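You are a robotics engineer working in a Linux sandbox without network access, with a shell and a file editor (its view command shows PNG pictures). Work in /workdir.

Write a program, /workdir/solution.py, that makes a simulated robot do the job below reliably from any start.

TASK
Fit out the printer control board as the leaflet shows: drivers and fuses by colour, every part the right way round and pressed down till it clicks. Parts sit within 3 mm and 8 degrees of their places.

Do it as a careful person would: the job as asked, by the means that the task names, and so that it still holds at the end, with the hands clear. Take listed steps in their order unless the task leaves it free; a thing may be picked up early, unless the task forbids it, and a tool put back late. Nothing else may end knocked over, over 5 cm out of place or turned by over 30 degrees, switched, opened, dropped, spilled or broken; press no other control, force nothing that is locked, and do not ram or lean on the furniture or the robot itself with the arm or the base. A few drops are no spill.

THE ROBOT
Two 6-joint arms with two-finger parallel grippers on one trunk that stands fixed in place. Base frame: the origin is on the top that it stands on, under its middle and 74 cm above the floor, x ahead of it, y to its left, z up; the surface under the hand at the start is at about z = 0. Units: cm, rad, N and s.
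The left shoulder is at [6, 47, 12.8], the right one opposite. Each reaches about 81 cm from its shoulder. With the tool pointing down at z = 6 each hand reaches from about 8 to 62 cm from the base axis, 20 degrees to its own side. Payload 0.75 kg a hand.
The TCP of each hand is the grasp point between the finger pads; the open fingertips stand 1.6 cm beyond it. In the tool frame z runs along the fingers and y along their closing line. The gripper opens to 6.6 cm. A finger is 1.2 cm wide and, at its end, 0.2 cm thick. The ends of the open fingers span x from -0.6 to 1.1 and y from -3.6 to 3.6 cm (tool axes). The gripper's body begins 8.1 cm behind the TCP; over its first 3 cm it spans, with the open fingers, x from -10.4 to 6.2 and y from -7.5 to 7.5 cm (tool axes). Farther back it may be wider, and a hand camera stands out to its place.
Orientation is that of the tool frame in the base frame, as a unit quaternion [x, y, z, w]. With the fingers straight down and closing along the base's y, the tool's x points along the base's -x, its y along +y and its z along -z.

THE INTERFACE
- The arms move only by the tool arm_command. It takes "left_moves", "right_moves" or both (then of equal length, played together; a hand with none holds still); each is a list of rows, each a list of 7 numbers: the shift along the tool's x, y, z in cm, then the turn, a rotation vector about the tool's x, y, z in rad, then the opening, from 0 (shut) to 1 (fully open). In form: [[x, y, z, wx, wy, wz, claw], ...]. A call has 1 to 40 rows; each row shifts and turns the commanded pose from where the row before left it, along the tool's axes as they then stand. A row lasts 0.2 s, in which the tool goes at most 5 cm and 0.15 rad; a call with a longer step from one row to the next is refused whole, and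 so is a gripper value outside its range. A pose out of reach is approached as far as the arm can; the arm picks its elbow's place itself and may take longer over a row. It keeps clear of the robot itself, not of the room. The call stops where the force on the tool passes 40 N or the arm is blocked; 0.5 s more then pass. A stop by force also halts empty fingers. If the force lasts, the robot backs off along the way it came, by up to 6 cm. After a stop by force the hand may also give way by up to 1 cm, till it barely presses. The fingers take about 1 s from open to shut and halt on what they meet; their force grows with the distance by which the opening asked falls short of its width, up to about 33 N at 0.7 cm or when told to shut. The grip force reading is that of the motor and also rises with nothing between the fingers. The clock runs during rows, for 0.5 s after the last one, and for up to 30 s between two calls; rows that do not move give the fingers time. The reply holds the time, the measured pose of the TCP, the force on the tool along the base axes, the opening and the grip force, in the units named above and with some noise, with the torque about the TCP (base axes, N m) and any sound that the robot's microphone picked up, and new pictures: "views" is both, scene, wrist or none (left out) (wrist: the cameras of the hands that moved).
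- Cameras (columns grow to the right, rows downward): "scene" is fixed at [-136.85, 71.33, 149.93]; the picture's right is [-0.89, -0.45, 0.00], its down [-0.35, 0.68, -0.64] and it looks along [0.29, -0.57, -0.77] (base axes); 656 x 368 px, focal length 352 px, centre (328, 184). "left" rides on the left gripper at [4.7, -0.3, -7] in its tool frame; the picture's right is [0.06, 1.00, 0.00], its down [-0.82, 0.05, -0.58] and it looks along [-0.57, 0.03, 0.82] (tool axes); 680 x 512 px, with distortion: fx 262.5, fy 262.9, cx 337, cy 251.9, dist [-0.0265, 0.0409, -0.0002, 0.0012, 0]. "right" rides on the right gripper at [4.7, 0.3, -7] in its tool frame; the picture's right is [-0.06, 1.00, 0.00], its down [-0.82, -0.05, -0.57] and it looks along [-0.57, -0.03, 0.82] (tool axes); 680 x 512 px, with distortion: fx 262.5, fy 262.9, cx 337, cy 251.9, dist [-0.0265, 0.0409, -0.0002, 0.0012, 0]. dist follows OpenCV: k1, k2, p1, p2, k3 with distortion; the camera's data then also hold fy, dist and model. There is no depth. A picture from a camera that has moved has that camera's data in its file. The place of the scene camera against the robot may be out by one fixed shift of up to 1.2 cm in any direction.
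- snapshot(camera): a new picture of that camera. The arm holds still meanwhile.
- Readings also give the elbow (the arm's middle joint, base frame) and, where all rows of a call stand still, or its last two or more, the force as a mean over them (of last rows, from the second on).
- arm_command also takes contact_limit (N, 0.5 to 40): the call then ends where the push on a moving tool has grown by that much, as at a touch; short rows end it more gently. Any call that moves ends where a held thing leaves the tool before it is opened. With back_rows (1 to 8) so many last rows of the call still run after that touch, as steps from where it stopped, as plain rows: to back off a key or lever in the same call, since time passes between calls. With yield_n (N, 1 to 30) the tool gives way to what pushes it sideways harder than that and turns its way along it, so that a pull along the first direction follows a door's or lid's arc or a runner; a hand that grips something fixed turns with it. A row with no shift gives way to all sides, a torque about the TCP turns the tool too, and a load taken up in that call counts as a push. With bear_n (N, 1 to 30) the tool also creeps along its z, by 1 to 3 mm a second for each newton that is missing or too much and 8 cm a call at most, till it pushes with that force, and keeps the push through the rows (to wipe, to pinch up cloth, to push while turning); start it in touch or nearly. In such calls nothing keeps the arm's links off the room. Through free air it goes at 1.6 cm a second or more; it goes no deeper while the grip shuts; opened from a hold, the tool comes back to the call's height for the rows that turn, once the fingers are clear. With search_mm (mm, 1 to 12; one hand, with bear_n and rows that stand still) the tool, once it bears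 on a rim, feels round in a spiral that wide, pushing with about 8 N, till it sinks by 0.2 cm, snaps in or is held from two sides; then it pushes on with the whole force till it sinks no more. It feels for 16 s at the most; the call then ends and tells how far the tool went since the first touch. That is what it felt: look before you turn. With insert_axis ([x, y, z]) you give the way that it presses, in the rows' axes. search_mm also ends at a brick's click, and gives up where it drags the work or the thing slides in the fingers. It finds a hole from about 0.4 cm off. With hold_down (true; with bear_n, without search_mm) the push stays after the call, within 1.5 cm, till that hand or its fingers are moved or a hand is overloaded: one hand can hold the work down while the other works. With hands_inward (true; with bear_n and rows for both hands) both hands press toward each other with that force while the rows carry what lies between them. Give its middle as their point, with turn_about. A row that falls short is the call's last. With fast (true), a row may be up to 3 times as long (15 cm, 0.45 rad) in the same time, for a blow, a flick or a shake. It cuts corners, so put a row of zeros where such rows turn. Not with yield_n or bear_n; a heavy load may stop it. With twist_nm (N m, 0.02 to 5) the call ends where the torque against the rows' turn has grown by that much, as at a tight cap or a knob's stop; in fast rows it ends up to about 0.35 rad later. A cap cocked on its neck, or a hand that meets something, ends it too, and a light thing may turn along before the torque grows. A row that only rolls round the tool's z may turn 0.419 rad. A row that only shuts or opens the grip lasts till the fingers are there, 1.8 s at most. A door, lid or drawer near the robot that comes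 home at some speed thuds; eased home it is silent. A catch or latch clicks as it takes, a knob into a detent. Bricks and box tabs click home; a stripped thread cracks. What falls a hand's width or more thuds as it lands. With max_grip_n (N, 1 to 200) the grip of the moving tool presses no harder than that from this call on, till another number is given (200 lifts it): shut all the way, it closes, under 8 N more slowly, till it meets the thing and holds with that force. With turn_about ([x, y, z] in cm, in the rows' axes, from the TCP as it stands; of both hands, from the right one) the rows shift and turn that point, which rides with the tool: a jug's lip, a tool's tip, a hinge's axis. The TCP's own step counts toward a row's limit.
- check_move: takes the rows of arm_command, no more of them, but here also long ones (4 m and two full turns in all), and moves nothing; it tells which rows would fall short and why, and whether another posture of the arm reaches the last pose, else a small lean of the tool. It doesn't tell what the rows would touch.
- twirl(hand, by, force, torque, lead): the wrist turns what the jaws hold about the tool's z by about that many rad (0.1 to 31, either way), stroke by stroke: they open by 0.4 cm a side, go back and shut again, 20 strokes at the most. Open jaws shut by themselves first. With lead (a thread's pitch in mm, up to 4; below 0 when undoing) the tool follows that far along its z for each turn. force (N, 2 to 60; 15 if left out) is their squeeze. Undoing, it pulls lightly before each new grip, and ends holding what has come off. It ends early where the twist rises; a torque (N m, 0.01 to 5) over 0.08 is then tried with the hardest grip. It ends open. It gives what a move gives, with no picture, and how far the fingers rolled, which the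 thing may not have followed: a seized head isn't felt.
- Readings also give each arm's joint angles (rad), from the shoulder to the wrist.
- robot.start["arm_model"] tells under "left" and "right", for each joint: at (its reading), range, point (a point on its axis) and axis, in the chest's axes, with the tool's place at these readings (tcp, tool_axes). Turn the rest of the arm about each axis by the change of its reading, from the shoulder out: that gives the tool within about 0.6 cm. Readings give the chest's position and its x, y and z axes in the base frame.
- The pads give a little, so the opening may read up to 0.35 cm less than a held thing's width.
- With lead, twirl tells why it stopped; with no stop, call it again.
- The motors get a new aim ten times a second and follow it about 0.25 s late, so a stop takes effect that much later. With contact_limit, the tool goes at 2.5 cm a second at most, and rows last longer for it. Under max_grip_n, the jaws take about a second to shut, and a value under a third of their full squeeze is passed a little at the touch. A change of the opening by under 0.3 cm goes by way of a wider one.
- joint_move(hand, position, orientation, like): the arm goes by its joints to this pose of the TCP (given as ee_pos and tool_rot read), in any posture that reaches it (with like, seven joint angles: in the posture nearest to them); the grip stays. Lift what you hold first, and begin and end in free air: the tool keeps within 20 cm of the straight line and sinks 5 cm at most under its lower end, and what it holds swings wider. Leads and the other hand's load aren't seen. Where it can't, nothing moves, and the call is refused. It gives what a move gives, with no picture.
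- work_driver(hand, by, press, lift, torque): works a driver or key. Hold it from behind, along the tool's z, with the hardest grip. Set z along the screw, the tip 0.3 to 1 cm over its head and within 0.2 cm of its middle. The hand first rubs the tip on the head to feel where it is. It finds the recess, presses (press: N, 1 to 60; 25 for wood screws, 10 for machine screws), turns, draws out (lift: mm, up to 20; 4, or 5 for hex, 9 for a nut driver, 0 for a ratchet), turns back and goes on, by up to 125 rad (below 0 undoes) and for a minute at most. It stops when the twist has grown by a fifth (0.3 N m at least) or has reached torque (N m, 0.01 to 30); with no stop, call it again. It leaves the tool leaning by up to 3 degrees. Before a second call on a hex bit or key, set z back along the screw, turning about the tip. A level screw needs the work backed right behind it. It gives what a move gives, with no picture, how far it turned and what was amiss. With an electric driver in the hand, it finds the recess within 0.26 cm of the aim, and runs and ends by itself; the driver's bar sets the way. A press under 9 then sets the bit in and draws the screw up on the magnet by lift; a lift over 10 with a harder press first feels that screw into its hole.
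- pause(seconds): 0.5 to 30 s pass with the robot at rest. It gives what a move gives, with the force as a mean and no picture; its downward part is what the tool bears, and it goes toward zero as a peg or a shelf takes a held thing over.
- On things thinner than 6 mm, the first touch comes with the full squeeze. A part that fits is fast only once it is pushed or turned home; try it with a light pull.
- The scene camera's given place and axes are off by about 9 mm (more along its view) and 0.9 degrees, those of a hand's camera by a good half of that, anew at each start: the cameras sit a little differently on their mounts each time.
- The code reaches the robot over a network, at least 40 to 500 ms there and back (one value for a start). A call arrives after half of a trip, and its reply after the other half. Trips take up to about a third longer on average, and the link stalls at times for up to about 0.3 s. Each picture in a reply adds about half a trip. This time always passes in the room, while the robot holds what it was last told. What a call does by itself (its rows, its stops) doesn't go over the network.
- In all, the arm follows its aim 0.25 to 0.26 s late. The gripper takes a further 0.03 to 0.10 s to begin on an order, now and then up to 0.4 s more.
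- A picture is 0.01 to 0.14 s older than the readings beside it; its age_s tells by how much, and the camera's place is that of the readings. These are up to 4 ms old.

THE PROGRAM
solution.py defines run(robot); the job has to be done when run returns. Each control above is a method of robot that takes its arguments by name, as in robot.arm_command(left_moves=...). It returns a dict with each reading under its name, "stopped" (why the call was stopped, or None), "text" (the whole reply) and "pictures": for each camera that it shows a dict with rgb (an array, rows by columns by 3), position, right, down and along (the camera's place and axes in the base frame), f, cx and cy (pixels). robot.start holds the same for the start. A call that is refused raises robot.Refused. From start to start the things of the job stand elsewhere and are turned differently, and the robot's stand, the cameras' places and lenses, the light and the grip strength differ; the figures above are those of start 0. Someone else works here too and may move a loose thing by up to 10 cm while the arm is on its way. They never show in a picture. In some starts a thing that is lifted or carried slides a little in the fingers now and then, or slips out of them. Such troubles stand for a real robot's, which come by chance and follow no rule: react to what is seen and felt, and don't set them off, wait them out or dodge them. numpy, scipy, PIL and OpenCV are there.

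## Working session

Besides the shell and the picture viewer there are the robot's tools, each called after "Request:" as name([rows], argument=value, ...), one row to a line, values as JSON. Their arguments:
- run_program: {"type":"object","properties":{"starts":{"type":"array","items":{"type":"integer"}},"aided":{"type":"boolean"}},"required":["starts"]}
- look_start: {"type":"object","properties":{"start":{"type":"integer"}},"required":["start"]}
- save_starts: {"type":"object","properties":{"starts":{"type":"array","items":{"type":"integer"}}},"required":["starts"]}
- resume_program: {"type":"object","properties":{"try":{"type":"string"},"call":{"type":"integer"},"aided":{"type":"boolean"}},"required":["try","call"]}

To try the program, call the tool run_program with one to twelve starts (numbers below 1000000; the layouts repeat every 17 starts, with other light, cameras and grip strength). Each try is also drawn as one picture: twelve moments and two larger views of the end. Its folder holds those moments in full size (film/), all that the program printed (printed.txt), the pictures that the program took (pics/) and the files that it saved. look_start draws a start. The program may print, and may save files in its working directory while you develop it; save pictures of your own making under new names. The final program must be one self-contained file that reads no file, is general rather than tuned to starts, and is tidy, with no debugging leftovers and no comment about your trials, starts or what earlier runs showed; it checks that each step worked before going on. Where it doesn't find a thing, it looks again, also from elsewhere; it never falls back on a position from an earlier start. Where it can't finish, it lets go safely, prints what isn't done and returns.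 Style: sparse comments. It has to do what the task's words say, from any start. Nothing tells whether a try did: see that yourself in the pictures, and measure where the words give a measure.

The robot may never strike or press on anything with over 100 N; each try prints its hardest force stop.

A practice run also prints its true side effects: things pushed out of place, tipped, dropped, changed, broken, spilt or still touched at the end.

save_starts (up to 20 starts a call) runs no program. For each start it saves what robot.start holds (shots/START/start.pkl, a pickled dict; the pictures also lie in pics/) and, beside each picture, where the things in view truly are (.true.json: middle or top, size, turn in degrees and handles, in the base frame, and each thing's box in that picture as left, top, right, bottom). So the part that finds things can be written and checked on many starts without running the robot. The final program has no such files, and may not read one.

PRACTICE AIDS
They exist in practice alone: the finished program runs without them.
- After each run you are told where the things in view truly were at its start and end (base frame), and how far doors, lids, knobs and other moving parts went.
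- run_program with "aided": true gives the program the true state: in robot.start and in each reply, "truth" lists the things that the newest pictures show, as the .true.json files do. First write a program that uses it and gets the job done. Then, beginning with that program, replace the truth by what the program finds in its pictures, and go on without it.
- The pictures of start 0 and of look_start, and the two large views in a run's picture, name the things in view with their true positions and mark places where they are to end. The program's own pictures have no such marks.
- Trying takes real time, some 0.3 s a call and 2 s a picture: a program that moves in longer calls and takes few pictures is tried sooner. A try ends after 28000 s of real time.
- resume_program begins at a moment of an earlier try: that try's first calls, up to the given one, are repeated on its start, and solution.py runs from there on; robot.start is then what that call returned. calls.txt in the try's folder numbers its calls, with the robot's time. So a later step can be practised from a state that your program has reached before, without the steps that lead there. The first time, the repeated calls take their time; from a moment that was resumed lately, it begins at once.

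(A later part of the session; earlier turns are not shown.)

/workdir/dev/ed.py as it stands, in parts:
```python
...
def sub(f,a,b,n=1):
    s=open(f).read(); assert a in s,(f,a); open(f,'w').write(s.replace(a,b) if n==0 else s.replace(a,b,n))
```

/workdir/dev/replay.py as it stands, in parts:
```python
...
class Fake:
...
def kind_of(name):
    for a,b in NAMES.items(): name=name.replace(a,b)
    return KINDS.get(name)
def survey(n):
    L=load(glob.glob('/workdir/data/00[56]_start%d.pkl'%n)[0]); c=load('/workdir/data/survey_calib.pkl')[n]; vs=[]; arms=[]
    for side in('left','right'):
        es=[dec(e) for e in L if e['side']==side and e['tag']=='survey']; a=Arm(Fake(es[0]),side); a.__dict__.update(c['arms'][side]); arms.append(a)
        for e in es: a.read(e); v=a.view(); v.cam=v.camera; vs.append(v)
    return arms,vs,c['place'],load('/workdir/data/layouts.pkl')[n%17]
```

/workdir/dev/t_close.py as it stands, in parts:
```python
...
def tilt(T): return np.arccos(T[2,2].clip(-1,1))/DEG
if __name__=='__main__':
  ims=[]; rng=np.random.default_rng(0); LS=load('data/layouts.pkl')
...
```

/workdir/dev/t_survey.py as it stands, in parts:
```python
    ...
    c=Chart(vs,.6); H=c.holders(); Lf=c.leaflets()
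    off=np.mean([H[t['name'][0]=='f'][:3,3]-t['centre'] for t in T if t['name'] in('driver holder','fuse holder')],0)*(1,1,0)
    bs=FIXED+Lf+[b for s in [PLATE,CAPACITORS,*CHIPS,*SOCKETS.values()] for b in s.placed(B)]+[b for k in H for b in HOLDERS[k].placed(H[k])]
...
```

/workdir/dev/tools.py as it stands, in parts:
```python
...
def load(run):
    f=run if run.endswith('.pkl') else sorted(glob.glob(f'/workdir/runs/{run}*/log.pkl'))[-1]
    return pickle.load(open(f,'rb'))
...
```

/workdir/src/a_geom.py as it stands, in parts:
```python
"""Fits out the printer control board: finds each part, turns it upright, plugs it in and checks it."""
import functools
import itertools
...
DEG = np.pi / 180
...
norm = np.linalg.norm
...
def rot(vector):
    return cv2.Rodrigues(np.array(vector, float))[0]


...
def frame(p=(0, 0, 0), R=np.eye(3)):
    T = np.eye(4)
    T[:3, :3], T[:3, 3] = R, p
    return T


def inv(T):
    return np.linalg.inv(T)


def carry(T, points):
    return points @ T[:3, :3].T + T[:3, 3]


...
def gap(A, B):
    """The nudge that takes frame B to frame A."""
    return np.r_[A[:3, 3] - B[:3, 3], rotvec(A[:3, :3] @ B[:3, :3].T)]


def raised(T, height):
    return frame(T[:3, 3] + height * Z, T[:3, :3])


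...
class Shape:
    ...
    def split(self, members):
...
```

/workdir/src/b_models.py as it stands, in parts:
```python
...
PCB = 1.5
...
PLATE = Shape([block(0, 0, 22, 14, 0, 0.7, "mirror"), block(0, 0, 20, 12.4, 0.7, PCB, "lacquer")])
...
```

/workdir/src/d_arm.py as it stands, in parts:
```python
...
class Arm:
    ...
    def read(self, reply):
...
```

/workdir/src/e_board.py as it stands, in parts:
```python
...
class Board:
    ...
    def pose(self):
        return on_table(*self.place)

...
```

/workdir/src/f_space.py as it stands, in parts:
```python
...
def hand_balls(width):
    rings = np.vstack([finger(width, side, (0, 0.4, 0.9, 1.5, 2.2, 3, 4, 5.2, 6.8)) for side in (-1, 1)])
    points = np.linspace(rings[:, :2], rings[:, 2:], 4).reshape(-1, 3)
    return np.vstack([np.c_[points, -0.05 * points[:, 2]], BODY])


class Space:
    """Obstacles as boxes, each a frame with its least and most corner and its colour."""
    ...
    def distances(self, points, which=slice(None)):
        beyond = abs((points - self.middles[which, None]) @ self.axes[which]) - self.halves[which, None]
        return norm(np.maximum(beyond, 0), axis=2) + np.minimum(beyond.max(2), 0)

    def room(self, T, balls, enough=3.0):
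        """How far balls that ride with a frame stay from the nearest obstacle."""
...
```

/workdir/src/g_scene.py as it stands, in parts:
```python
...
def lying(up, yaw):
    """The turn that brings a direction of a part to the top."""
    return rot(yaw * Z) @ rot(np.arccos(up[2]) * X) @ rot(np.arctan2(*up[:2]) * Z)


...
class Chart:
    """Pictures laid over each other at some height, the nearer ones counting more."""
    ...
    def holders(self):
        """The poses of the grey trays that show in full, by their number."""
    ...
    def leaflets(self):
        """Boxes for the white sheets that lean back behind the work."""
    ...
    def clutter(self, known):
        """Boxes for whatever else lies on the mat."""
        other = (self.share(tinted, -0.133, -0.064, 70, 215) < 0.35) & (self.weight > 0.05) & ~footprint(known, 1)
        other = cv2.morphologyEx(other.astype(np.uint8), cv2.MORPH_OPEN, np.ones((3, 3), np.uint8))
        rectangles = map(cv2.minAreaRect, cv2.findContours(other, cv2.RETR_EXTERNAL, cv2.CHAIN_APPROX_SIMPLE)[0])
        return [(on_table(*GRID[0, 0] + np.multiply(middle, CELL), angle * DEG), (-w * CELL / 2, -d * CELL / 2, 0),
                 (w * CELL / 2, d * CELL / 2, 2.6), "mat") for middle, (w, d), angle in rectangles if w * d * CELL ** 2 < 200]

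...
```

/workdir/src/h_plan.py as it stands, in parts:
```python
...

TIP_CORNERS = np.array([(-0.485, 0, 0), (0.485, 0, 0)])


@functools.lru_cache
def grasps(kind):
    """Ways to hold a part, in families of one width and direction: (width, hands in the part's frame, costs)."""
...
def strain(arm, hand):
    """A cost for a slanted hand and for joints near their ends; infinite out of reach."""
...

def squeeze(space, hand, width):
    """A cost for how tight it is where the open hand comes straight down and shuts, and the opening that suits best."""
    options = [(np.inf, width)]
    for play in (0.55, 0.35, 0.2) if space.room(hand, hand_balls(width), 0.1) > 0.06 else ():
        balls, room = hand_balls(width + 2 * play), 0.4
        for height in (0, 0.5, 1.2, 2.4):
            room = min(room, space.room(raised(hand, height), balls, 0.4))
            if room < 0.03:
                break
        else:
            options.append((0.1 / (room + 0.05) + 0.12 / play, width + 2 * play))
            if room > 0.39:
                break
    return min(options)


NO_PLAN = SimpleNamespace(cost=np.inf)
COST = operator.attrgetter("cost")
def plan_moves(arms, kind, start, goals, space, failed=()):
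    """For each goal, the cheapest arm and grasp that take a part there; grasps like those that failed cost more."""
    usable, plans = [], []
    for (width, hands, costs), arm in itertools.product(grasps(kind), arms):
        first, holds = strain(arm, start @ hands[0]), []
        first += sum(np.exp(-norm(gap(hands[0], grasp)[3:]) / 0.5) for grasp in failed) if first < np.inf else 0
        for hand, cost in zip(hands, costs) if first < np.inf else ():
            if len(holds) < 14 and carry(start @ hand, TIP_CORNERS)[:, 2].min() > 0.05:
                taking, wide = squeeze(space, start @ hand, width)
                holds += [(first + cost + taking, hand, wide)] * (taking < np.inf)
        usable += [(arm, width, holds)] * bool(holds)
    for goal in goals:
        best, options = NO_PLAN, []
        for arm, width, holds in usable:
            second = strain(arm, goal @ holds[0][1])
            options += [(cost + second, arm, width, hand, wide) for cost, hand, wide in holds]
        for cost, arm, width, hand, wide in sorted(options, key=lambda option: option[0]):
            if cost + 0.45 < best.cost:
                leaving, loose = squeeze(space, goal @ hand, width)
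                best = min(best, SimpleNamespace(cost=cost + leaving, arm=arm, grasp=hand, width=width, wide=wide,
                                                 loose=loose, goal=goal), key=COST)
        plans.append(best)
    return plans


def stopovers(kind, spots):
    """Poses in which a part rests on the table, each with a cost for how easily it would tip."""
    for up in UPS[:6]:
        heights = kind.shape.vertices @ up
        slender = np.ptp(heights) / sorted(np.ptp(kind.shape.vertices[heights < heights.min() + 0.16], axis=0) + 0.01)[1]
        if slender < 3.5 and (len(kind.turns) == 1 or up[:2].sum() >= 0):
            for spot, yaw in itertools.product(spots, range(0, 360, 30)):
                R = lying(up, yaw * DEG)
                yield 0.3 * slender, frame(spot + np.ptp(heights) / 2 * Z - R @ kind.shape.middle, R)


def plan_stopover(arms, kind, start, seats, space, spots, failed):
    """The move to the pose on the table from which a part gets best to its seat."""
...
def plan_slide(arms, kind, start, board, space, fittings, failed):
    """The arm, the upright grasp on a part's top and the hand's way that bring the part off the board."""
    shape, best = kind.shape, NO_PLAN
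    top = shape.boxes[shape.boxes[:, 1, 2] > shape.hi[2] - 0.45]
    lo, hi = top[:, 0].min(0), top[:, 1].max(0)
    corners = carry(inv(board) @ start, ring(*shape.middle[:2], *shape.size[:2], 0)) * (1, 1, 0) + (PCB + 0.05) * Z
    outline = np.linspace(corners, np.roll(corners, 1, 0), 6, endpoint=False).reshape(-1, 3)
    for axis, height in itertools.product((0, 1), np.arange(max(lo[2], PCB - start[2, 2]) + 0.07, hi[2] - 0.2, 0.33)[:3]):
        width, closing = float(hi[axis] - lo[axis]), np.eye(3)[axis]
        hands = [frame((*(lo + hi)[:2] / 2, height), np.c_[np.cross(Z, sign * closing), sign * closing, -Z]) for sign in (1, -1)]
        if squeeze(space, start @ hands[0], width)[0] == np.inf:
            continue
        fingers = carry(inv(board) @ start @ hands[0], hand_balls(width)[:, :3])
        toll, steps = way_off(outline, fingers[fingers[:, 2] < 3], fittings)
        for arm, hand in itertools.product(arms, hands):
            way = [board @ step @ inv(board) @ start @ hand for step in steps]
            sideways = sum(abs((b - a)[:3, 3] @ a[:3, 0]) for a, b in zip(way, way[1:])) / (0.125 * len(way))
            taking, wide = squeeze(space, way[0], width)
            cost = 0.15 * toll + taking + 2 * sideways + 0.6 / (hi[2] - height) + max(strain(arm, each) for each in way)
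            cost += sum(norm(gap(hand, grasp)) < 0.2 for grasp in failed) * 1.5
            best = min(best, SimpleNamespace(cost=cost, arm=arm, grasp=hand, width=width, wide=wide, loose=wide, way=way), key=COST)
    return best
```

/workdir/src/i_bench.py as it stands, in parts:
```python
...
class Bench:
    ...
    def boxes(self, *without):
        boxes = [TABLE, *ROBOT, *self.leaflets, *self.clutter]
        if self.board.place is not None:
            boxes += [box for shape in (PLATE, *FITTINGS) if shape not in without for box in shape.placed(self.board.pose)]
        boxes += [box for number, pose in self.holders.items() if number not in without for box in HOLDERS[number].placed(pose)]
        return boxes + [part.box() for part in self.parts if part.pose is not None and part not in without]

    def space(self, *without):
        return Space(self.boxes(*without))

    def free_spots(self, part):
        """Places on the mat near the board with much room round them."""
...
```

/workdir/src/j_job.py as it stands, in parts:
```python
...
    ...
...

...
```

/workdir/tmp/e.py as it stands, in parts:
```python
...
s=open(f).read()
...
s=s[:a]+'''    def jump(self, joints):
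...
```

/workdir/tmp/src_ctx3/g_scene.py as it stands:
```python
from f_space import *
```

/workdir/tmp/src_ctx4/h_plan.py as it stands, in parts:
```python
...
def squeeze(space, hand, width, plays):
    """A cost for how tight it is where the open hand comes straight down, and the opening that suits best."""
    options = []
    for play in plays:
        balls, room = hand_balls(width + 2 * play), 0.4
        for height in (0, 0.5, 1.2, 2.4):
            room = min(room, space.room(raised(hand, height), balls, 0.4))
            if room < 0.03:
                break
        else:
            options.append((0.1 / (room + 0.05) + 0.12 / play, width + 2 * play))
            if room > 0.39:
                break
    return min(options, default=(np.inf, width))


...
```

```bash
        return [T for T in poses if norm((T[:3, 3] - point)[:2]) < 2]

    def viewpoint(self, part, point, views):
        """An arm and its joints for a close, free look at a part from another side than before."""
        top = np.r_[point[:2], max(carry(part.pose, part.kind.shape.corners)[:, 2].max(), 1.2)]
        others, space, options = self.space(part), self.space(), []
        sides = [(view.camera[:2, 3] - point[:2]) / (view.camera[2, 3] - point[2]) for view in views]
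        for arm, yaw, (rank, (lean, spot)) in itertools.product(self.arms, range(0, 360, 20), enumerate(STANCES)):
            R = facing(yaw * DEG, lean * DEG)
            hand = frame(top - R @ spot, R)
            joints = arm.reach(hand, 0.05)
            if joints is not None and all(view.arm is arm for view in views):
                eye = arm.camera(joints)[:3, 3]
                alike = sum(np.exp(-(norm((eye - point)[:2] / (eye - point)[2] - side) / 0.55) ** 2) for side in sides)
                travel = 0.15 * abs(joints - arm.joints).max() + 0.5 * (arm is not self.working) - 0.05 * arm.sign * point[1]
                options.append((0.15 * rank + 4 * alike + travel, arm, joints, hand, eye))
        best = (np.inf, None, None)
        for cost, arm, joints, hand, eye in sorted(options, key=lambda option: option[0]):
            if cost < best[0] and space.room(hand, hand_balls(OPEN)) > 0.9:
                hidden = others.cast(eye, ring(*point[:2], 1.6, 1.6, (point[2] + top[2]) / 2) - eye)[1] < 0.97
                best = min(best, (cost + 3 * hidden.mean(), arm, joints), key=lambda option: option[0])
        return best[1:]

    def place_holders(self, views, point):
        """Corrects the poses of the holders near a point by their slots."""
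        for number, pose in self.holders.items():
            if Space(HOLDERS[number].placed(pose)).distances(point[None]).min() < 3:
                space, T = self.space(number), pose
                prior = inv(doubt_about(pose[:3, 3], pose, np.eye(3), (0.4, 0.4, 0.02), (0.001, 0.001, 0.04)))
                for resolution in (4, 10):
                    slots = [slot for slot in map(Shape, zip(HOLDERS[number].solids[1:]))]
                    pairs = [(Crop(view, carry(T, slot.middle), 3, resolution, space), slot)
                             for slot in slots for view in best_views(views, carry(T, slot.middle), 2)]
                    T = refine(pairs, T, prior, pose, slack=0.05)[0]
                say("holder", number, gap(T, pose)[[0, 1, 5]] * (10, 10, 57), quiet=True)  # DEV
                self.holders[number] = on_table(*T[:2, 3], heading(T))

    def examine(self, part):
        """Takes close looks at where a part is thought to be; gives what they show, or None."""
        kind, point, views = part.kind, part.middle, []
        while len(views) < 4:
            views.append(self.look(*self.viewpoint(part, point, views)))
            if len(views) == 2:
                self.place_holders(views, point)
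            if len(views) > 1:
                hints = self.slots(kind, point)
                found = recognise(views, kind, point, self.space(part), True, [part.pose, *hints])
                report("exam", part, found, views, point=point, boxes=self.boxes(part), hints=[part.pose, *hints])  # DEV
                if found.fit < 0.1 * len(views) - 0.3:
                    return None
                if found.fit > kind.sure and found.lead > 0.15:
                    break
        if found.fit < 0.4 * kind.sure:
            return None
        part.pose = found.pose
        self.clutter = [box for box in self.clutter if Space([box]).distances(found.middle[None]).min() > 0.3]
        return found

    def follow_leads(self, part, leads):
        """Examines some candidates for a part and keeps the best."""
        best = None
        for lead in leads:
            if best is None or lead.score > 0.6 * first:
                part.pose = lead.pose if lead.fit > 0.2 else frame(lead.spot * (1, 1, 0) + 0.6 * Z)
                found = self.examine(part)
                if found and (best is None or found.score > best.score):
                    best, first = found, max(lead.score, 1)
        part.pose = best and best.pose
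        return best

    def find(self, part):
        """Makes sure of a part's pose: where it was, else near by, else anywhere."""
        last = None if part.pose is None else part.middle
        leads, part.leads = part.leads, []
        if last is not None:
            rivals = [lead for lead in leads if lead.score > 0.6 * part.score][:1]
            if self.follow_leads(part, [SimpleNamespace(pose=part.pose, score=0, fit=1), *rivals]):
                return
            nearest = sorted(self.lookouts, key=lambda at: norm(carry(at[0].hand(at[1]), 15 * Z - 2 * X) - last))[:4]
            views = [self.look(*at) for at in sorted(nearest, key=lambda at: at[0] is not self.working)]
            allowed = (norm(GRID - last[:2], axis=2) < 15) & ~footprint(self.clutter, 0)
            leads = [lead for lead in self.candidates(views, [part.kind], allowed) if lead.fit > 0]
        if self.follow_leads(part, leads[:4]):
            return
        self.take_stock([self.look(*at) for at in self.lookouts])
        raise Trouble("not found")

    def board_in(self, view):
        """The board's pose as one picture shows it."""
        pose, pairs = self.board.pose, []
        for owner, shape in self.board.features.items():
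            point = carry(pose, shape.middle)
            if norm(point - view.camera[:3, 3]) < 22 and view.window(carry(inv(view.camera) @ pose, shape.corners), 0):
                pairs.append((Crop(view, point, norm(shape.size) / 2 + 0.8, 40, self.space(owner)), shape))
        doubt = doubt_about(view.arm.hand(view.joints)[:3, 3], pose, np.eye(3), 0.15, 0.006)
        return refine(pairs, refine(pairs, pose, inv(doubt), rounds=4, soften=1.5)[0], inv(doubt), pose, slack=0.025)[0]

    def track(self, part, view, pivot, axes, shifts, turns):
        """Fits a part in one picture, near where it is thought to be."""
        patches = [Patch(view, part.kind, part.middle, 40, self.space(part))]
        doubt = doubt_about(pivot, part.pose, axes, shifts, turns)
        return adjust(patches, part.kind, adjust(patches, part.kind, part.pose, doubt, soften=1.5).pose, doubt, part.pose)
E
./py - <<'E'
from ed import *
f='src/b_models.py'
sub(f,'''PLATE = Shape(''','''FITTINGS = [*SOCKETS.values(), *CHIPS, CAPACITORS]
PLATE = Shape(''')
open(f,'a').write('''SLOTS = {"driver": [frame((x, y, 0.6)) for x in (-2.4, 2.4) for y in (-0.4, 5)], "stick": [frame((2.8, -5.6, 0.6))],
         "card": [frame((-2.6, -5.6, 0.6))]}
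''')
f='src/e_board.py'
sub(f,'self.shapes = dict(SOCKETS)','self.features = {shape: shape for shape in (*SOCKETS.values(), *CHIPS)}')
sub(f,'shapes = [*self.shapes.values(), *CHIPS]','shapes = list(self.features.values())')
E
cat > src/j_job.py <<'E'
from i_bench import *

# ---------------------------------------------------------------- the job

PECKS = np.array([(0, 0, 0), (0, 0, 0), (0.22, 0, 0), (-0.22, 0, 0), (0, 0.22, 0), (0, -0.22, 0)])


class Fitter(Bench):
    def come_down(self, arm, hand, opening=None, views="wrist"):
        """Brings a hand to a pose, the last of the way straight from above."""
        above = raised(hand, 1)
        self.go(arm, arm.reach(above, -0.02), opening, arm.line(hand, above, 0.5), views)

    def rise(self, arm, height, views="none"):
        if stopped := arm.follow(arm.line(raised(arm.hand(), height), stride=1), views=views):
            raise Trouble(stopped)

    def let_go(self, part, opening):
        arm = self.working
        if part.held is not None and arm.width > part.grip - 0.15:
            part.pose = arm.hand() @ part.held
        part.held, arm.load = None, np.zeros((0, 3))
        arm.relax(opening)

    def check_hold(self, part):
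        part.pose = self.working.hand() @ part.held
        if abs(self.working.width - part.grip) > min(0.25, 0.6 * part.grip):
            raise Trouble("it slipped out")

    def take_hold(self, part, plan):
        arm = plan.arm
        part.failed.append(plan.grasp)
        self.come_down(arm, raised(part.pose @ plan.grasp, 2), max(plan.wide, 2.8))
        view = arm.view()
        found = self.track(part, view, part.middle, np.eye(3), (0.15, 0.15, 0.04), (0.005, 0.005, 0.03))
        report("pre", part, found, [view], boxes=self.boxes(part))  # DEV
        if found.fit < 0.3 * part.kind.sure or norm(found.middle - part.middle) > 0.6:
            raise Trouble("it has moved")
        part.pose = found.pose
        if plan.wide < 2.5:
            arm.send([], plan.wide)
        miss = arm.settle(part.pose @ plan.grasp, 0.07)
        if miss > 0.35:
            raise Trouble("the fingers met something")
        arm.relax(0)
        report("grip", part, miss=miss, width=arm.width - plan.width, off=gap(arm.hand(), part.pose @ plan.grasp)[:3] * 10)  # DEV
        if abs(arm.width + 0.09 - plan.width) > min(0.16, 0.4 * plan.width):
            arm.relax(min(arm.width + 0.6, OPEN))
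            raise Trouble("the grip was wrong")
        ideal = inv(plan.grasp)
        part.held = nudge(ideal, gap(inv(arm.hand()) @ part.pose, ideal) * (1, 0, 1, 0, 1, 0))
        part.grip, arm.load = arm.width, carry(part.held, part.kind.shape.corners)

    def look_at_held(self, part, view):
        """Corrects how a part sits in the fingers."""
        self.check_hold(part)
        hand = view.arm.hand()
        found = self.track(part, view, hand[:3, 3], hand[:3, :3], (0.06, 0.04, 0.05), (0.01, 0.03, 0.01))
        report("held", part, found, [view], boxes=self.boxes(part))  # DEV
        part.pose, part.held = found.pose, inv(hand) @ found.pose

    def pick(self, part, plan):
        self.take_hold(part, plan)
        self.rise(plan.arm, 2.5, "wrist")
        self.look_at_held(part, plan.arm.view())

    def put_down(self, part, goal, opening):
        arm = self.working
        self.come_down(arm, raised(goal, 0.6) @ inv(part.held), views="none")
        self.check_hold(part)
        arm.follow(arm.line(raised(goal, -0.1) @ inv(part.held), stride=0.3))
        self.let_go(part, opening)
        self.rise(arm, 3)
        part.failed.clear()

    def press(self, arm, point):
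        """Presses down, harder and harder, till something clicks."""
        for force in (8, 16, 23, 29):
            if arm.clicked or arm.push(arm.joints, point, -force * Z, np.outer((6, -6, 0), SHAKE)):
                break
            say("press", force, arm.hand()[2, 3], arm.force, arm.clicked, quiet=True)  # DEV
        arm.relax()

    def insert(self, part, plan):
        arm, depth = plan.arm, part.kind.depth
        seat, goal = inv(self.board.pose) @ plan.goal, plan.goal
        for peck in PECKS:
            self.come_down(arm, raised(goal, depth + 0.6) @ inv(part.held))
            view, arm.clicked = arm.view(), False
            self.look_at_held(part, view)
            goal = self.board_in(view) @ seat
            report("hover", part, goal=goal, board=gap(goal, plan.goal)[:3] * 10)  # DEV

            def miss(height):
                return gap(raised(goal @ frame(peck), height), arm.hand() @ part.held)[[0, 1, 2, 5]]

            for _ in range(3):
                arm.guide(part.pose[:3, 3], np.minimum(miss(depth + 0.25), (1, 1, 0, 1)), (16, -13, 10, -7, 4, 0))
                report("poise", part, miss=miss(depth + 0.25) * (10, 10, 10, 57))  # DEV
                if norm(miss(0)[:2]) < 0.06:
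                    break
            arm.guide(part.pose[:3, 3], miss(max(depth - 0.7, -0.1)), (-5, 5, -5, 5, -5, 4, 0))
            report("down", part, miss=miss(0) * (10, 10, 10, 57))  # DEV
            if -miss(0)[2] < max(depth - 0.3, 0.3):
                self.press(arm, goal[:3, 3])
                report("pressed", part, miss=miss(0) * (10, 10, 10, 57), click=arm.clicked)  # DEV
                if arm.clicked or -miss(0)[2] < 0.15:
                    return
            arm.relax()
            self.rise(arm, depth + 0.6)
        raise Trouble("it did not go in")

    def press_home(self, part):
        """Presses on a part that stands in its seat, with the shut fingers; tells whether it clicked."""
        top, space = part.pose @ frame(part.kind.shape.hi[2] * Z), self.space(part)
        hands = [top @ frame(R=facing(yaw * DEG, lean * DEG)) for yaw in range(45, 360, 90) for lean in (0, -15, 15)]
        cost, arm, hand = min(((strain(arm, hand), arm, hand) for arm in self.arms for hand in hands
                               if space.room(hand, hand_balls(0)) > 0.1), key=lambda option: option[0], default=(np.inf, 0, 0))
        if cost == np.inf:
            raise Trouble("no room to press")
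        self.come_down(arm, raised(hand, 0.6), 0, "none")
        arm.clicked = False
        for height in (0.3, -0.15):
            arm.guide(hand[:3, 3], gap(raised(hand, height), arm.hand())[[0, 1, 2, 5]], (-8, 6, -4, 0))
        self.press(arm, hand[:3, 3])
        report("home", part, click=arm.clicked, off=gap(arm.hand(), hand)[:3] * 10)  # DEV
        self.rise(arm, 2)
        return arm.clicked

    def stuck(self, part):
        foot = carry(inv(self.board.pose) @ part.pose, part.kind.shape.vertices[part.kind.shape.vertices[:, 2] < 0.01])
        return part.pose[2, 2] > 0.95 and foot[:, 2].max() < PCB - 0.35 and over_pcb(foot).any()

    def slide_off(self, part):
        """Works a part whose legs are caught under the PCB to its edge, and puts it on the table."""
        board, kind = self.board.pose, part.kind
        part.pose = frame(part.pose[:3, 3], rot(heading(part.pose) * Z))
        fittings = Space([(inv(board) @ T, lo, hi, colour) for T, lo, hi, colour in self.boxes(part, PLATE)[1:]
                          if norm(carry(T, np.add(lo, hi) / 2) - part.middle) < 14])
        plan = plan_slide(self.arms, kind, part.pose, board, self.space(part), fittings, part.failed)
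        if plan.cost == np.inf:
            raise Trouble("no grasp")
        report("slide", part, plan=plan, steps=len(plan.way))  # DEV
        self.take_hold(part, plan)
        arm, force, passed = plan.arm, 5, 0
        way = [frame(arm.hand()[:3, 3] - plan.way[0][:3, 3]) @ hand for hand in plan.way]
        way += [frame((way[-1] - way[max(len(way) - 5, 0)])[:3, 3] * k / 3) @ way[-1] for k in range(1, 8)]
        for _ in range(90):
            hand = arm.hand()
            passed += np.argmin([norm(gap(each, hand) * (1, 1, 0, 0, 0, 0.5)) for each in way[passed:]])
            self.check_hold(part)
            if passed >= len(plan.way) or not over_pcb(carry(inv(board) @ part.pose, kind.shape.vertices)).any():
                break
            ahead = (way[passed + 4] - hand)[:3, 3] * (1, 1, 0)
            pull = min(force, 25) * ahead / max(norm(ahead), 0.3)
            stopped = arm.push(arm.reach(way[passed + 1], -1), hand[:3, 3], pull, np.outer((0, 1, -1, 1, -1, 0), 0.14 * np.eye(6)[5]))
            moved = norm(gap(arm.hand(), hand) * (1, 1, 0, 0, 0, 1))
            say("drag", passed, force, moved, gap(arm.hand(), way[passed])[[0, 1, 2, 5]], arm.width, quiet=True)  # DEV
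            force = max(force + 2 * int(moved < 0.15) - 2 * int(moved > 0.4), 3)
            if stopped or force > 35:
                raise Trouble("it is stuck")
        arm.relax()
        low = arm.hand()[2, 3]
        self.rise(arm, 1)
        if arm.hand()[2, 3] < low + 0.5:
            raise Trouble("it is stuck")
        self.rise(arm, 2)
        self.set_aside(part)

    def set_aside(self, part):
        """Puts a held part on the table, tilted as it is."""
        arm, space, options = self.working, self.space(part), []
        self.check_hold(part)
        for spot, yaw in itertools.product(self.free_spots(part), np.arange(-180, 180, 30) * DEG):
            R = rot(yaw * Z) @ part.pose[:3, :3]
            goal = frame(spot - (part.kind.shape.vertices @ R[2]).min() * Z, R)
            hand = goal @ inv(part.held)
            options.append((strain(arm, hand) + 0.1 * abs(yaw) + squeeze(space, raised(hand, 0.2), arm.width)[0], goal))
        self.put_down(part, min(options, key=lambda option: option[0])[1], arm.width + 1.2)

    def off_seat(self, part, board):
        """How far a part is from its seat: sideways, upward, and turned."""
        seat = board @ part.seat
        shift = part.middle - carry(seat, part.kind.shape.middle)
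        return np.array([norm(shift[:2]), abs(shift[2]), part.kind.turn_between(part.pose, seat)])

    def confirm(self, part, view):
        """Counts a part as fitted if a picture shows it in its seat."""
        board = self.board_in(view)
        found = self.track(part, view, part.middle, np.eye(3), 0.15, 0.05)
        report("check", part, found, [view], boxes=self.boxes(part), seat=board @ part.seat)  # DEV
        part.pose = found.pose
        if found.fit > 0 and (self.off_seat(part, board) < (0.3, 0.25, 8 * DEG)).all():
            self.accept(part)

    def accept(self, part):
        part.fitted, part.pose = True, self.board.pose @ part.seat
        if self.board.features.pop(SOCKETS.get(part.name), None):
            self.board.features[part] = part.kind.shape.moved(part.seat)
        else:
            self.board.features.pop(next(each for each in self.parts if part.name.endswith(each.name)), None)
        report("done", part)  # DEV

    def advance(self, part):
        """Does the next thing that brings a part nearer to being fitted."""
        self.find(part)
        if (self.off_seat(part, self.board.pose) < (0.3, 0.6 * part.kind.depth + 0.1, 10 * DEG)).all():
            if part.clicked or self.press_home(part):
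                return self.accept(part)
        if self.stuck(part):
            return self.slide_off(part)
        seats, space = [self.board.pose @ part.seat @ turn for turn in part.kind.turns], self.space(part)
        plan = min(plan_moves(self.arms, part.kind, part.pose, seats, space, part.failed), key=COST)
        if plan.cost > 9:
            first, onward = plan_stopover(self.arms, part.kind, part.pose, seats, space, self.free_spots(part), part.failed)
            if first.cost < np.inf and (plan.cost == np.inf or max(first.cost, onward) < plan.cost - 1):
                report("stage", part, plan=first, onward=onward)  # DEV
                self.pick(part, first)
                return self.put_down(part, first.goal, first.loose)
        if plan.cost == np.inf:
            raise Trouble("no grasp")
        report("plan", part, plan=plan)  # DEV
        self.pick(part, plan)
        self.insert(part, plan)
        self.let_go(part, plan.loose)
        self.rise(plan.arm, 2.5, "wrist")
        part.clicked, part.pose = plan.arm.clicked, plan.goal
        if part.clicked:
            self.confirm(part, plan.arm.view())

    def recover(self, part):
        """Gets the hand empty and clear after a step has failed."""
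        arm = self.working
        with contextlib.suppress(Trouble):
            if part.held is not None and not self.stuck(part):
                self.set_aside(part)
        if part.held is not None:
            part.pose = arm.hand() @ part.held
            self.let_go(part, min(part.grip + 0.6, OPEN))
            part.pose = raised(part.pose, min(2 - part.middle[2], 0))
        with contextlib.suppress(Trouble):
            self.rise(arm, 2.5)

    def persist(self, part, step, done):
        for _ in range(9):
            try:
                if done():
                    return
                step(part)
            except Trouble as trouble:
                say("TROUBLE", part.name, trouble)  # DEV
                part.trouble = trouble
                self.recover(part)

    def clear_away(self, part):
        self.find(part)
        if self.stuck(part):
            self.slide_off(part)
        else:
            part.cleared = True

    def work(self):
        self.take_stock(self.get_bearings())
        report("stock", self.parts)  # DEV
        for part in self.parts:
            self.persist(part, self.clear_away, lambda: part.cleared or part.pose is not None and (
                abs(carry(inv(self.board.pose), part.middle)[:2]) > (11.5, 7.7)).any())
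        for part in self.parts:
            if wanted(part):  # DEV
              self.persist(part, self.advance, lambda: part.fitted)


def run(robot):
    fitter = Fitter(robot)
    try:
        fitter.work()
        fitter.go(fitter.working, fitter.parked(fitter.working), OPEN)
    except Trouble as trouble:
        print("Stopped:", trouble)
    for part in fitter.parts:
        if not part.fitted:
            print(f"Not fitted: the {part.name} ({part.trouble})")
E
./py - <<'E'
from ed import *
f='src/i_bench.py'
sub(f,'''        self.fitted, self.failed, self.leads = False, [], []
''','''        self.fitted = self.clicked = self.cleared = False
        self.score, self.grip, self.failed, self.leads, self.trouble = np.inf, 0, [], [], "not reached"
''')
sub('src/b_models.py','''        self.turns = [frame(R''','''        self.sure = 0.3 if colour == "black" else 0.7
        self.turns = [frame(R''')
E
cat > dev/rep.py <<'E'
cv2.setNumThreads(1)
np.set_printoptions(precision=1, suppress=True, linewidth=200)
NAMES={'motor driver':'driver','wide terminal plug':'wide plug','narrow terminal plug':'narrow plug','radio module':'radio','memory stick':'stick','memory card':'card'}
def kind_of(name):
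    for a,b in NAMES.items(): name=name.replace(a,b)
    return KINDS.get(name)
OUT=open('out.txt','w')
def fmt(x): return '%.2f'%x if isinstance(x,(float,np.floating)) else '['+' '.join('%.1f'%v for v in x)+']' if isinstance(x,np.ndarray) and x.ndim==1 else str(x)
def say(*a,quiet=False):
    s='%d '%(len(LOG)-1)+' '.join(map(fmt,a)); print(s,file=OUT,flush=True)
    if not quiet: print(s)
def true_of(kind,p):
    for e in LOG[::-1][:12]:
        if e.get('truth'):
            return min([t for t in e['truth'] if kind_of(t['name']) is kind],key=lambda t:norm(t['centre']-p),default=None)
def report(tag,part,found=None,views=(),**k):
    if tag=='stock':
        return say('stock',*['%s %s %.1f;'%(p.kind.name,None if p.pose is None else fmt(p.middle),p.score) for p in part],quiet=True)
    s=[]; plan=k.pop('plan',None)
    if plan: s+=[plan.arm.side,plan.cost,'tip',plan.grasp[:3,3]*10,'dir',plan.grasp[:3,2],'w',plan.width,plan.wide]; k['grasp']=plan.grasp
    if found:
        t=true_of(part.kind,found.middle); s+=['fit',found.fit,'d',(found.middle-part.middle)*10,'%.0f'%(part.kind.turn_between(found.pose,part.pose)/DEG)]
        if hasattr(found,'lead'): s+=['lead',found.lead,'at',found.middle,'t%.0f'%(np.arccos(found.pose[2,2].clip(-1,1))/DEG)]
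        if t: s+=['err',(found.middle-t['centre'])*10,'T%d'%t['tilt'],'y%.0f'%((heading(found.pose)/DEG-t['yaw']+180)%360-180)]
    note(tag,name=part.name,kind=part.kind.name,pose=part.pose,held=part.held,found=found and found.pose,fit=found and found.fit,views=[v.index for v in views],**k)
    say(tag,part.name.replace('heat sink of the','sink'),*s,*[x for a,b in k.items() if a not in('boxes','hints','point','goal','seat','grasp') for x in(a,b)],quiet=True)
def wanted(part): return not WANT or any(w in part.name for w in WANT)
WANT=[]
run=recorded(run)
E
./py - <<'E'
from ed import *
sub('dev/hooks.py','''append((tag, data))
''','''append((tag, data))
    return len(LOG) - 1
''')
sub('dev/hooks.py','[1, 96,','[1, 95,')
E
./py dev/build.py dev/hooks.py dev/rep.py; python -m pyflakes solution.py 2>&1 | head; df -h /workdir | tail -1; du -sh runs data
```

```text
python3.13: No module named pyflakes
/dev/vda        252G  2.5G   79G   3% /
849M	runs
139M	data
```

```bash
cd /workdir; sed -i 's/^import functools$/import contextlib\nimport functools/' src/a_geom.py; cat > dev/t_plan.py <<'E'
from replay import *
from j_job import *
import time
np.set_printoptions(precision=1,suppress=True)
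LS=load('data/layouts.pkl'); C=load('data/survey_calib.pkl'); L0=load('data/013_start1.pkl')[0]
def make(n):
    F=Fitter(Fake(L0)); T=LS[n]; arms,vs,place,_=survey(n); c=Chart(vs,.6); H=c.holders()
    off=np.mean([H[t['name'][0]=='f'][:3,3]-t['centre'] for t in T if t['name'] in('driver holder','fuse holder')],0)*(1,1,0)
    F.board.place=place; F.holders=H; F.leaflets=c.leaflets()
    for t in T:
        k=kind_of(t['name'])
        if k:
            p=next(p for p in F.parts if p.kind is k and p.pose is None); R=rot(t['yaw']*DEG*Z)@rot(t['tilt']*DEG*(X if 'wide' in k.name else Y)); p.pose=frame(t['centre']+off-R@k.shape.middle,R); p.t=t
            p.pose=raised(p.pose,max(0,-carry(p.pose,k.shape.vertices)[:,2].min()))
    F.clutter=c.clutter(F.boxes()[1:]); return F
if __name__=='__main__':
  for n in map(int,sys.argv[1].split(',')):
    F=make(n); s=''; t00=time.process_time()
    for p in F.parts:
        if p.pose is None: continue
        t0=time.process_time(); B=F.board.pose; sp=F.space(p); seats=[B@p.seat@u for u in p.kind.turns]
        if F.stuck(p):
            fit=Space([(inv(B)@T,lo,hi,c) for T,lo,hi,c in F.boxes(p,PLATE)[1:] if norm(carry(T,np.add(lo,hi)/2)-p.middle)<14])
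            pl=plan_slide(F.arms,p.kind,p.pose,B,sp,fit,[])
            s+='\n  SLIDE %s %.1f'%(p.name,pl.cost)+(' %s w%.1f h%.2f n%d %s->%s turn %.0f'%(pl.arm.side,pl.width,pl.grasp[2,3],len(pl.way),(inv(B)@pl.way[0])[:2,3],(inv(B)@pl.way[-1])[:2,3],gap(pl.way[-1],pl.way[0])[5]/DEG) if pl.cost<np.inf else '')+' %.0fs;'%(time.process_time()-t0)
        else:
            pl=min(plan_moves(F.arms,p.kind,p.pose,seats,sp),key=COST)
            if pl.cost>6: s+=' %s t%d %.1f;'%(p.kind.name,p.t['tilt'],pl.cost)
            if pl.cost>9:
                a,b=plan_stopover(F.arms,p.kind,p.pose,seats,sp,F.free_spots(p),[]); s+='[%.1f %.1f %s %.0fs]'%(a.cost,b,a.cost<np.inf and (a.goal[:2,3],a.goal[2,:3]),time.process_time()-t0)
        p.pose=seats[0]
    print(n,len(F.clutter),'%.0fs'%(time.process_time()-t00),s.replace('array',''),flush=True)
E
./py dev/t_plan.py 0,1,2,3,4,5,6,7 > tmp/o1 2>&1 & ./py dev/t_plan.py 8,9,10,11,12,13,14,15,16; wait; cat tmp/o1
```

```text
Traceback (most recent call last):
  File "/workdir/dev/t_plan.py", line 27, in <module>
    pl=min(plan_moves(F.arms,p.kind,p.pose,seats,sp),key=COST)
           ~~~~~~~~~~^^^^^^^^^^^^^^^^^^^^^^^^^^^^^^^
  File "/workdir/src/h_plan.py", line 77, in plan_moves
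    holds += [(first + cost + taking, hand, wide)] * (taking < np.inf)
             ~~~~~~~~~~~~~~~~~~~~~~~~~~~~~~~~~~~~~~^~~~~~~~~~~~~~~~~~~
TypeError: can't multiply sequence by non-int of type 'numpy.bool'Traceback (most recent call last):
  File "/workdir/dev/t_plan.py", line 27, in <module>
    pl=min(plan_moves(F.arms,p.kind,p.pose,seats,sp),key=COST)
           ~~~~~~~~~~^^^^^^^^^^^^^^^^^^^^^^^^^^^^^^^
  File "/workdir/src/h_plan.py", line 77, in plan_moves
    holds += [(first + cost + taking, hand, wide)] * (taking < np.inf)
             ~~~~~~~~~~~~~~~~~~~~~~~~~~~~~~~~~~~~~~^~~~~~~~~~~~~~~~~~~
TypeError: can't multiply sequence by non-int of type 'numpy.bool'
```

```bash
cd /workdir; ./py - <<'E'
f='src/h_plan.py'
s=open(f).read()
a=s.index('    usable, plans = [], []'); b=s.index('def stopovers')
s=s[:a]+'''    usable, plans = [], []
    for (width, hands, costs), arm in itertools.product(grasps(kind), arms):
        if (first := strain(arm, start @ hands[0])) < np.inf:
            first += sum(np.exp(-norm(gap(hands[0], grasp)[3:]) / 0.5) for grasp in failed)
            fits = roomy(space, start @ hands, width)
            if fits.any():
                usable.append((arm, width, hands[fits], first + costs[fits], {}))
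    for goal in goals:
        best = NO_PLAN
        seconds = [strain(arm, goal @ hands[0]) for arm, _, hands, *_ in usable]
        for second, (arm, width, hands, costs, taking) in sorted(zip(seconds, usable), key=lambda each: each[0] + each[1][3][0]):
            for k in np.flatnonzero(roomy(space, goal @ hands, width))[:16] if second + costs[0] + 0.9 < best.cost else ():
                if k not in taking and second + costs[k] + 0.9 < best.cost:
                    taking[k] = squeeze(space, start @ hands[k], width)
                if k in taking and (cost := second + costs[k] + taking[k][0]) + 0.45 < best.cost:
                    leaving, loose = squeeze(space, goal @ hands[k], width)
                    best = min(best, SimpleNamespace(cost=cost + leaving, arm=arm, grasp=hands[k], width=width,
                                                     wide=taking[k][1], loose=loose, goal=goal), key=COST)
        plans.append(best)
    return plans


'''+s[b:]
s=s.replace('''    for play in (0.55, 0.35, 0.2) if space.room(hand, hand_balls(width), 0.1) > 0.06 else ():''','''    for play in (0.55, 0.35, 0.2):''')
s=s.replace('''def squeeze(''','''def roomy(space, hands, width):
    """For some hands close to each other, whether there is room for them, shut on a part."""
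    balls = hand_balls(width)
    if space.room(hands[0], balls) < -1.5:
        return np.zeros(len(hands), bool)
    tips = (balls[balls[:, 2] > -0.5, :3] @ hands[:, :3, :3].mT + hands[:, None, :3, 3]).reshape(-1, 3)
    near = space.distances(tips[:1])[:, 0] < 5
    return space.distances(tips, near).min(0, initial=1).reshape(len(hands), -1).min(1) > 0.06


def squeeze(''').replace('comes straight down and shuts,','comes straight down,')
s=s.replace('''TIP_CORNERS = np.array([(-0.485, 0, 0), (0.485, 0, 0)])

''','')
open(f,'w').write(s)
E
./py dev/t_plan.py 0,1,2,3,4,5,6,7 > tmp/o1 2>&1 & ./py dev/t_plan.py 8,9,10,11,12,13,14,15,16; wait; cat tmp/o1
```

```text
8 8 8s 
  SLIDE brown fuse 41.9 right w1.9 h1.36 n94 [-0.7  3.5]->[ 1.8 -7.3] turn 0 2s; red fuse t90 6.6; blue fuse t90 inf;[inf 6.9 False 2s]
9 7 5s  brown fuse t90 inf;[inf 7.3 False 1s] red fuse t90 inf;[inf 6.9 False 2s] blue fuse t90 6.8;
10 7 5s  brown fuse t90 inf;[inf 7.2 False 1s] red fuse t90 6.7; blue fuse t107 inf;[inf 6.8 False 2s]
11 9 4s  red fuse t90 inf;[inf 6.9 False 2s] blue fuse t90 6.4;
12 8 18s  pink driver t180 inf;[7.3 7.0 (([39.5,  0.8]), ([ 0., -1.,  0.])) 11s]
  SLIDE radio 5.8 right w1.7 h1.04 n66 [3.9 0.4]->[11.2  1.9] turn -30 3s; brown fuse t90 inf;[inf 7.2 False 1s] red fuse t90 6.5; blue fuse t90 inf;[inf 6.8 False 2s]
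13 8 6s  brown fuse t90 inf;[inf inf False 1s] red fuse t90 inf;[inf 6.9 False 2s] blue fuse t90 inf;[inf 6.8 False 2s]
14 10 14s  pink driver t180 inf;[6.3 7.3 (([34.5,  0.5]), ([0., 1., 0.])) 12s] brown fuse t90 7.4; red fuse t90 8.9; blue fuse t90 6.4;
15 11 8s 
  SLIDE brown fuse 2.7 right w1.9 h1.03 n9 [10.   0.1]->[11.   0.1] turn 0 3s; red fuse t90 inf;[inf 6.7 False 3s]
  SLIDE blue fuse inf 0s;
16 8 8s  brown fuse t90 inf;[inf 7.3 False 1s] red fuse t90 6.7;
  SLIDE relay 1.8 right w2.0 h1.45 n8 [10.5 -1.4]->[11.3 -1.4] turn 0 5s;
0 10 19s  pink driver t180 inf;[7.3 6.6 (([39.8, -0.7]), ([ 0., -1.,  0.])) 10s] brown fuse t108 inf;[inf 6.6 False 3s] red fuse t90 6.4;
  SLIDE blue fuse 4.4 right w0.5 h1.03 n35 [ 6.8 -1.8]->[11.1 -1.5] turn 0 2s;
1 12 17s 
  SLIDE pink driver inf 0s; brown fuse t90 inf;[inf inf False 1s] red fuse t90 6.7; blue fuse t90 6.6; narrow plug t90 inf;[2.6 6.4 (([34. , -1.1]), ([-1.,  0.,  0.])) 7s] relay t90 inf;[inf inf False 7s]
2 12 3s  brown fuse t90 inf;[inf inf False 1s] red fuse t90 6.6;
  SLIDE blue fuse inf 0s;
3 9 16s  red fuse t90 7.4; blue fuse t90 7.1;
  SLIDE wide plug 2.1 left w3.0 h1.53 n3 [-3.4  7.8]->[-3.4  8.1] turn 0 7s; narrow plug t90 inf;[5.1 2.1 (([35., -0.]), ([0., 0., 1.])) 8s]
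4 7 2s  brown fuse t90 6.5; red fuse t90 6.5; blue fuse t90 6.5;
5 7 8s 
  SLIDE radio 26.6 left w1.7 h1.04 n73 [-4.3 -0.3]->[-11.9   1.2] turn -60 3s; brown fuse t90 6.6; red fuse t90 7.6;
  SLIDE blue fuse 4.0 right w1.9 h1.36 n44 [ 6.  -2.2]->[ 6.9 -7.3] turn -15 1s;
  SLIDE relay 3.0 right w2.0 h1.45 n11 [ 2.5 -6.1]->[ 2.5 -7.4] turn 0 2s;
6 13 4s  brown fuse t90 inf;[inf 6.8 False 2s] red fuse t90 6.2; blue fuse t90 6.2;
7 8 5s  brown fuse t90 inf;[inf 7.2 False 1s] red fuse t90 inf;[inf 6.9 False 2s]
  SLIDE blue fuse inf 0s;
```

```bash
cd /workdir; ./py - <<'E'
from ed import *
f='src/h_plan.py'
sub(f,'''    for axis, height in itertools.product((0, 1), np.arange(max(lo[2], PCB - start[2, 2]) + 0.07, hi[2] - 0.2, 0.33)[:3]):''',
'''    lowest = max(lo[2], PCB - start[2, 3]) + 0.1
    for axis, height in itertools.product((0, 1), np.unique(np.minimum(lowest + np.array([0, 0.25, 0.65]), hi[2] - 0.3))):''')
sub(f,'''        if slender < 3.5 and (len(kind.turns) == 1 or up[:2].sum() >= 0):''','''        if slender < 3.5:''')
sub(f,'''R = lying(up, yaw * DEG)
                yield''','''R = lying((up + 0.05 * Z) / norm(up + 0.05 * Z), yaw * DEG)
                yield''')
sub('src/j_job.py','part.pose[2, 2] > 0.95','part.pose[2, 2] > 0.985')
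E
./py dev/t_plan.py 1,2,7 > tmp/o1 2>&1 & ./py dev/t_plan.py 8,13,15; wait; cat tmp/o1; ./py dev/build.py dev/hooks.py dev/rep.py
```

```text
8 8 13s 
  SLIDE brown fuse 37.0 right w1.9 h1.48 n95 [-0.7  3.5]->[ 1.8 -7.3] turn 0 2s; red fuse t90 6.6; blue fuse t90 inf;[3.4 6.5 (([36. , -1.1]), ([-1.,  0.,  0.])) 6s]
13 8 19s  brown fuse t90 inf;[3.5 6.5 (([34.5, -0.8]), ([-1.,  0.,  0.])) 6s] red fuse t90 inf;[3.5 6.4 (([34.5,  0.8]), ([-1.,  0.,  0.])) 6s] blue fuse t90 inf;[7.6 6.6 (([35. , -0.9]), ([-1.,  0.,  0.])) 5s]
15 11 16s 
  SLIDE brown fuse 2.7 right w1.9 h1.08 n9 [10.   0.1]->[11.   0.1] turn 0 4s; red fuse t90 inf;[5.0 6.3 (([39. , -9.2]), ([-1.,  0.,  0.])) 8s]
  SLIDE blue fuse 5.9 right w1.9 h1.48 n24 [ 7.4 -4.7]->[ 6.9 -7.3] turn 15 1s;
1 12 34s 
  SLIDE pink driver inf 0s; brown fuse t90 inf;[3.4 6.5 (([33.5,  0.8]), ([-1.,  0.,  0.])) 7s] red fuse t90 6.7; blue fuse t90 6.6; narrow plug t90 inf;[2.6 5.3 (([34. , -1.1]), ([-1.,  0.,  0.])) 8s] relay t90 inf;[2.5 4.8 (([33.3,  1.2]), ([-1.,  0.,  0.])) 16s]
2 12 6s  brown fuse t90 inf;[4.7 6.5 (([34.5,  0.9]), ([-1.,  0.,  0.])) 4s] red fuse t90 6.6;
  SLIDE blue fuse inf 0s;
7 8 15s  brown fuse t90 inf;[3.4 6.5 (([34.3, -0.8]), ([-1.,  0.,  0.])) 7s] red fuse t90 inf;[3.5 6.4 (([34.3,  0.8]), ([-1.,  0.,  0.])) 6s]
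  SLIDE blue fuse inf 0s;
```

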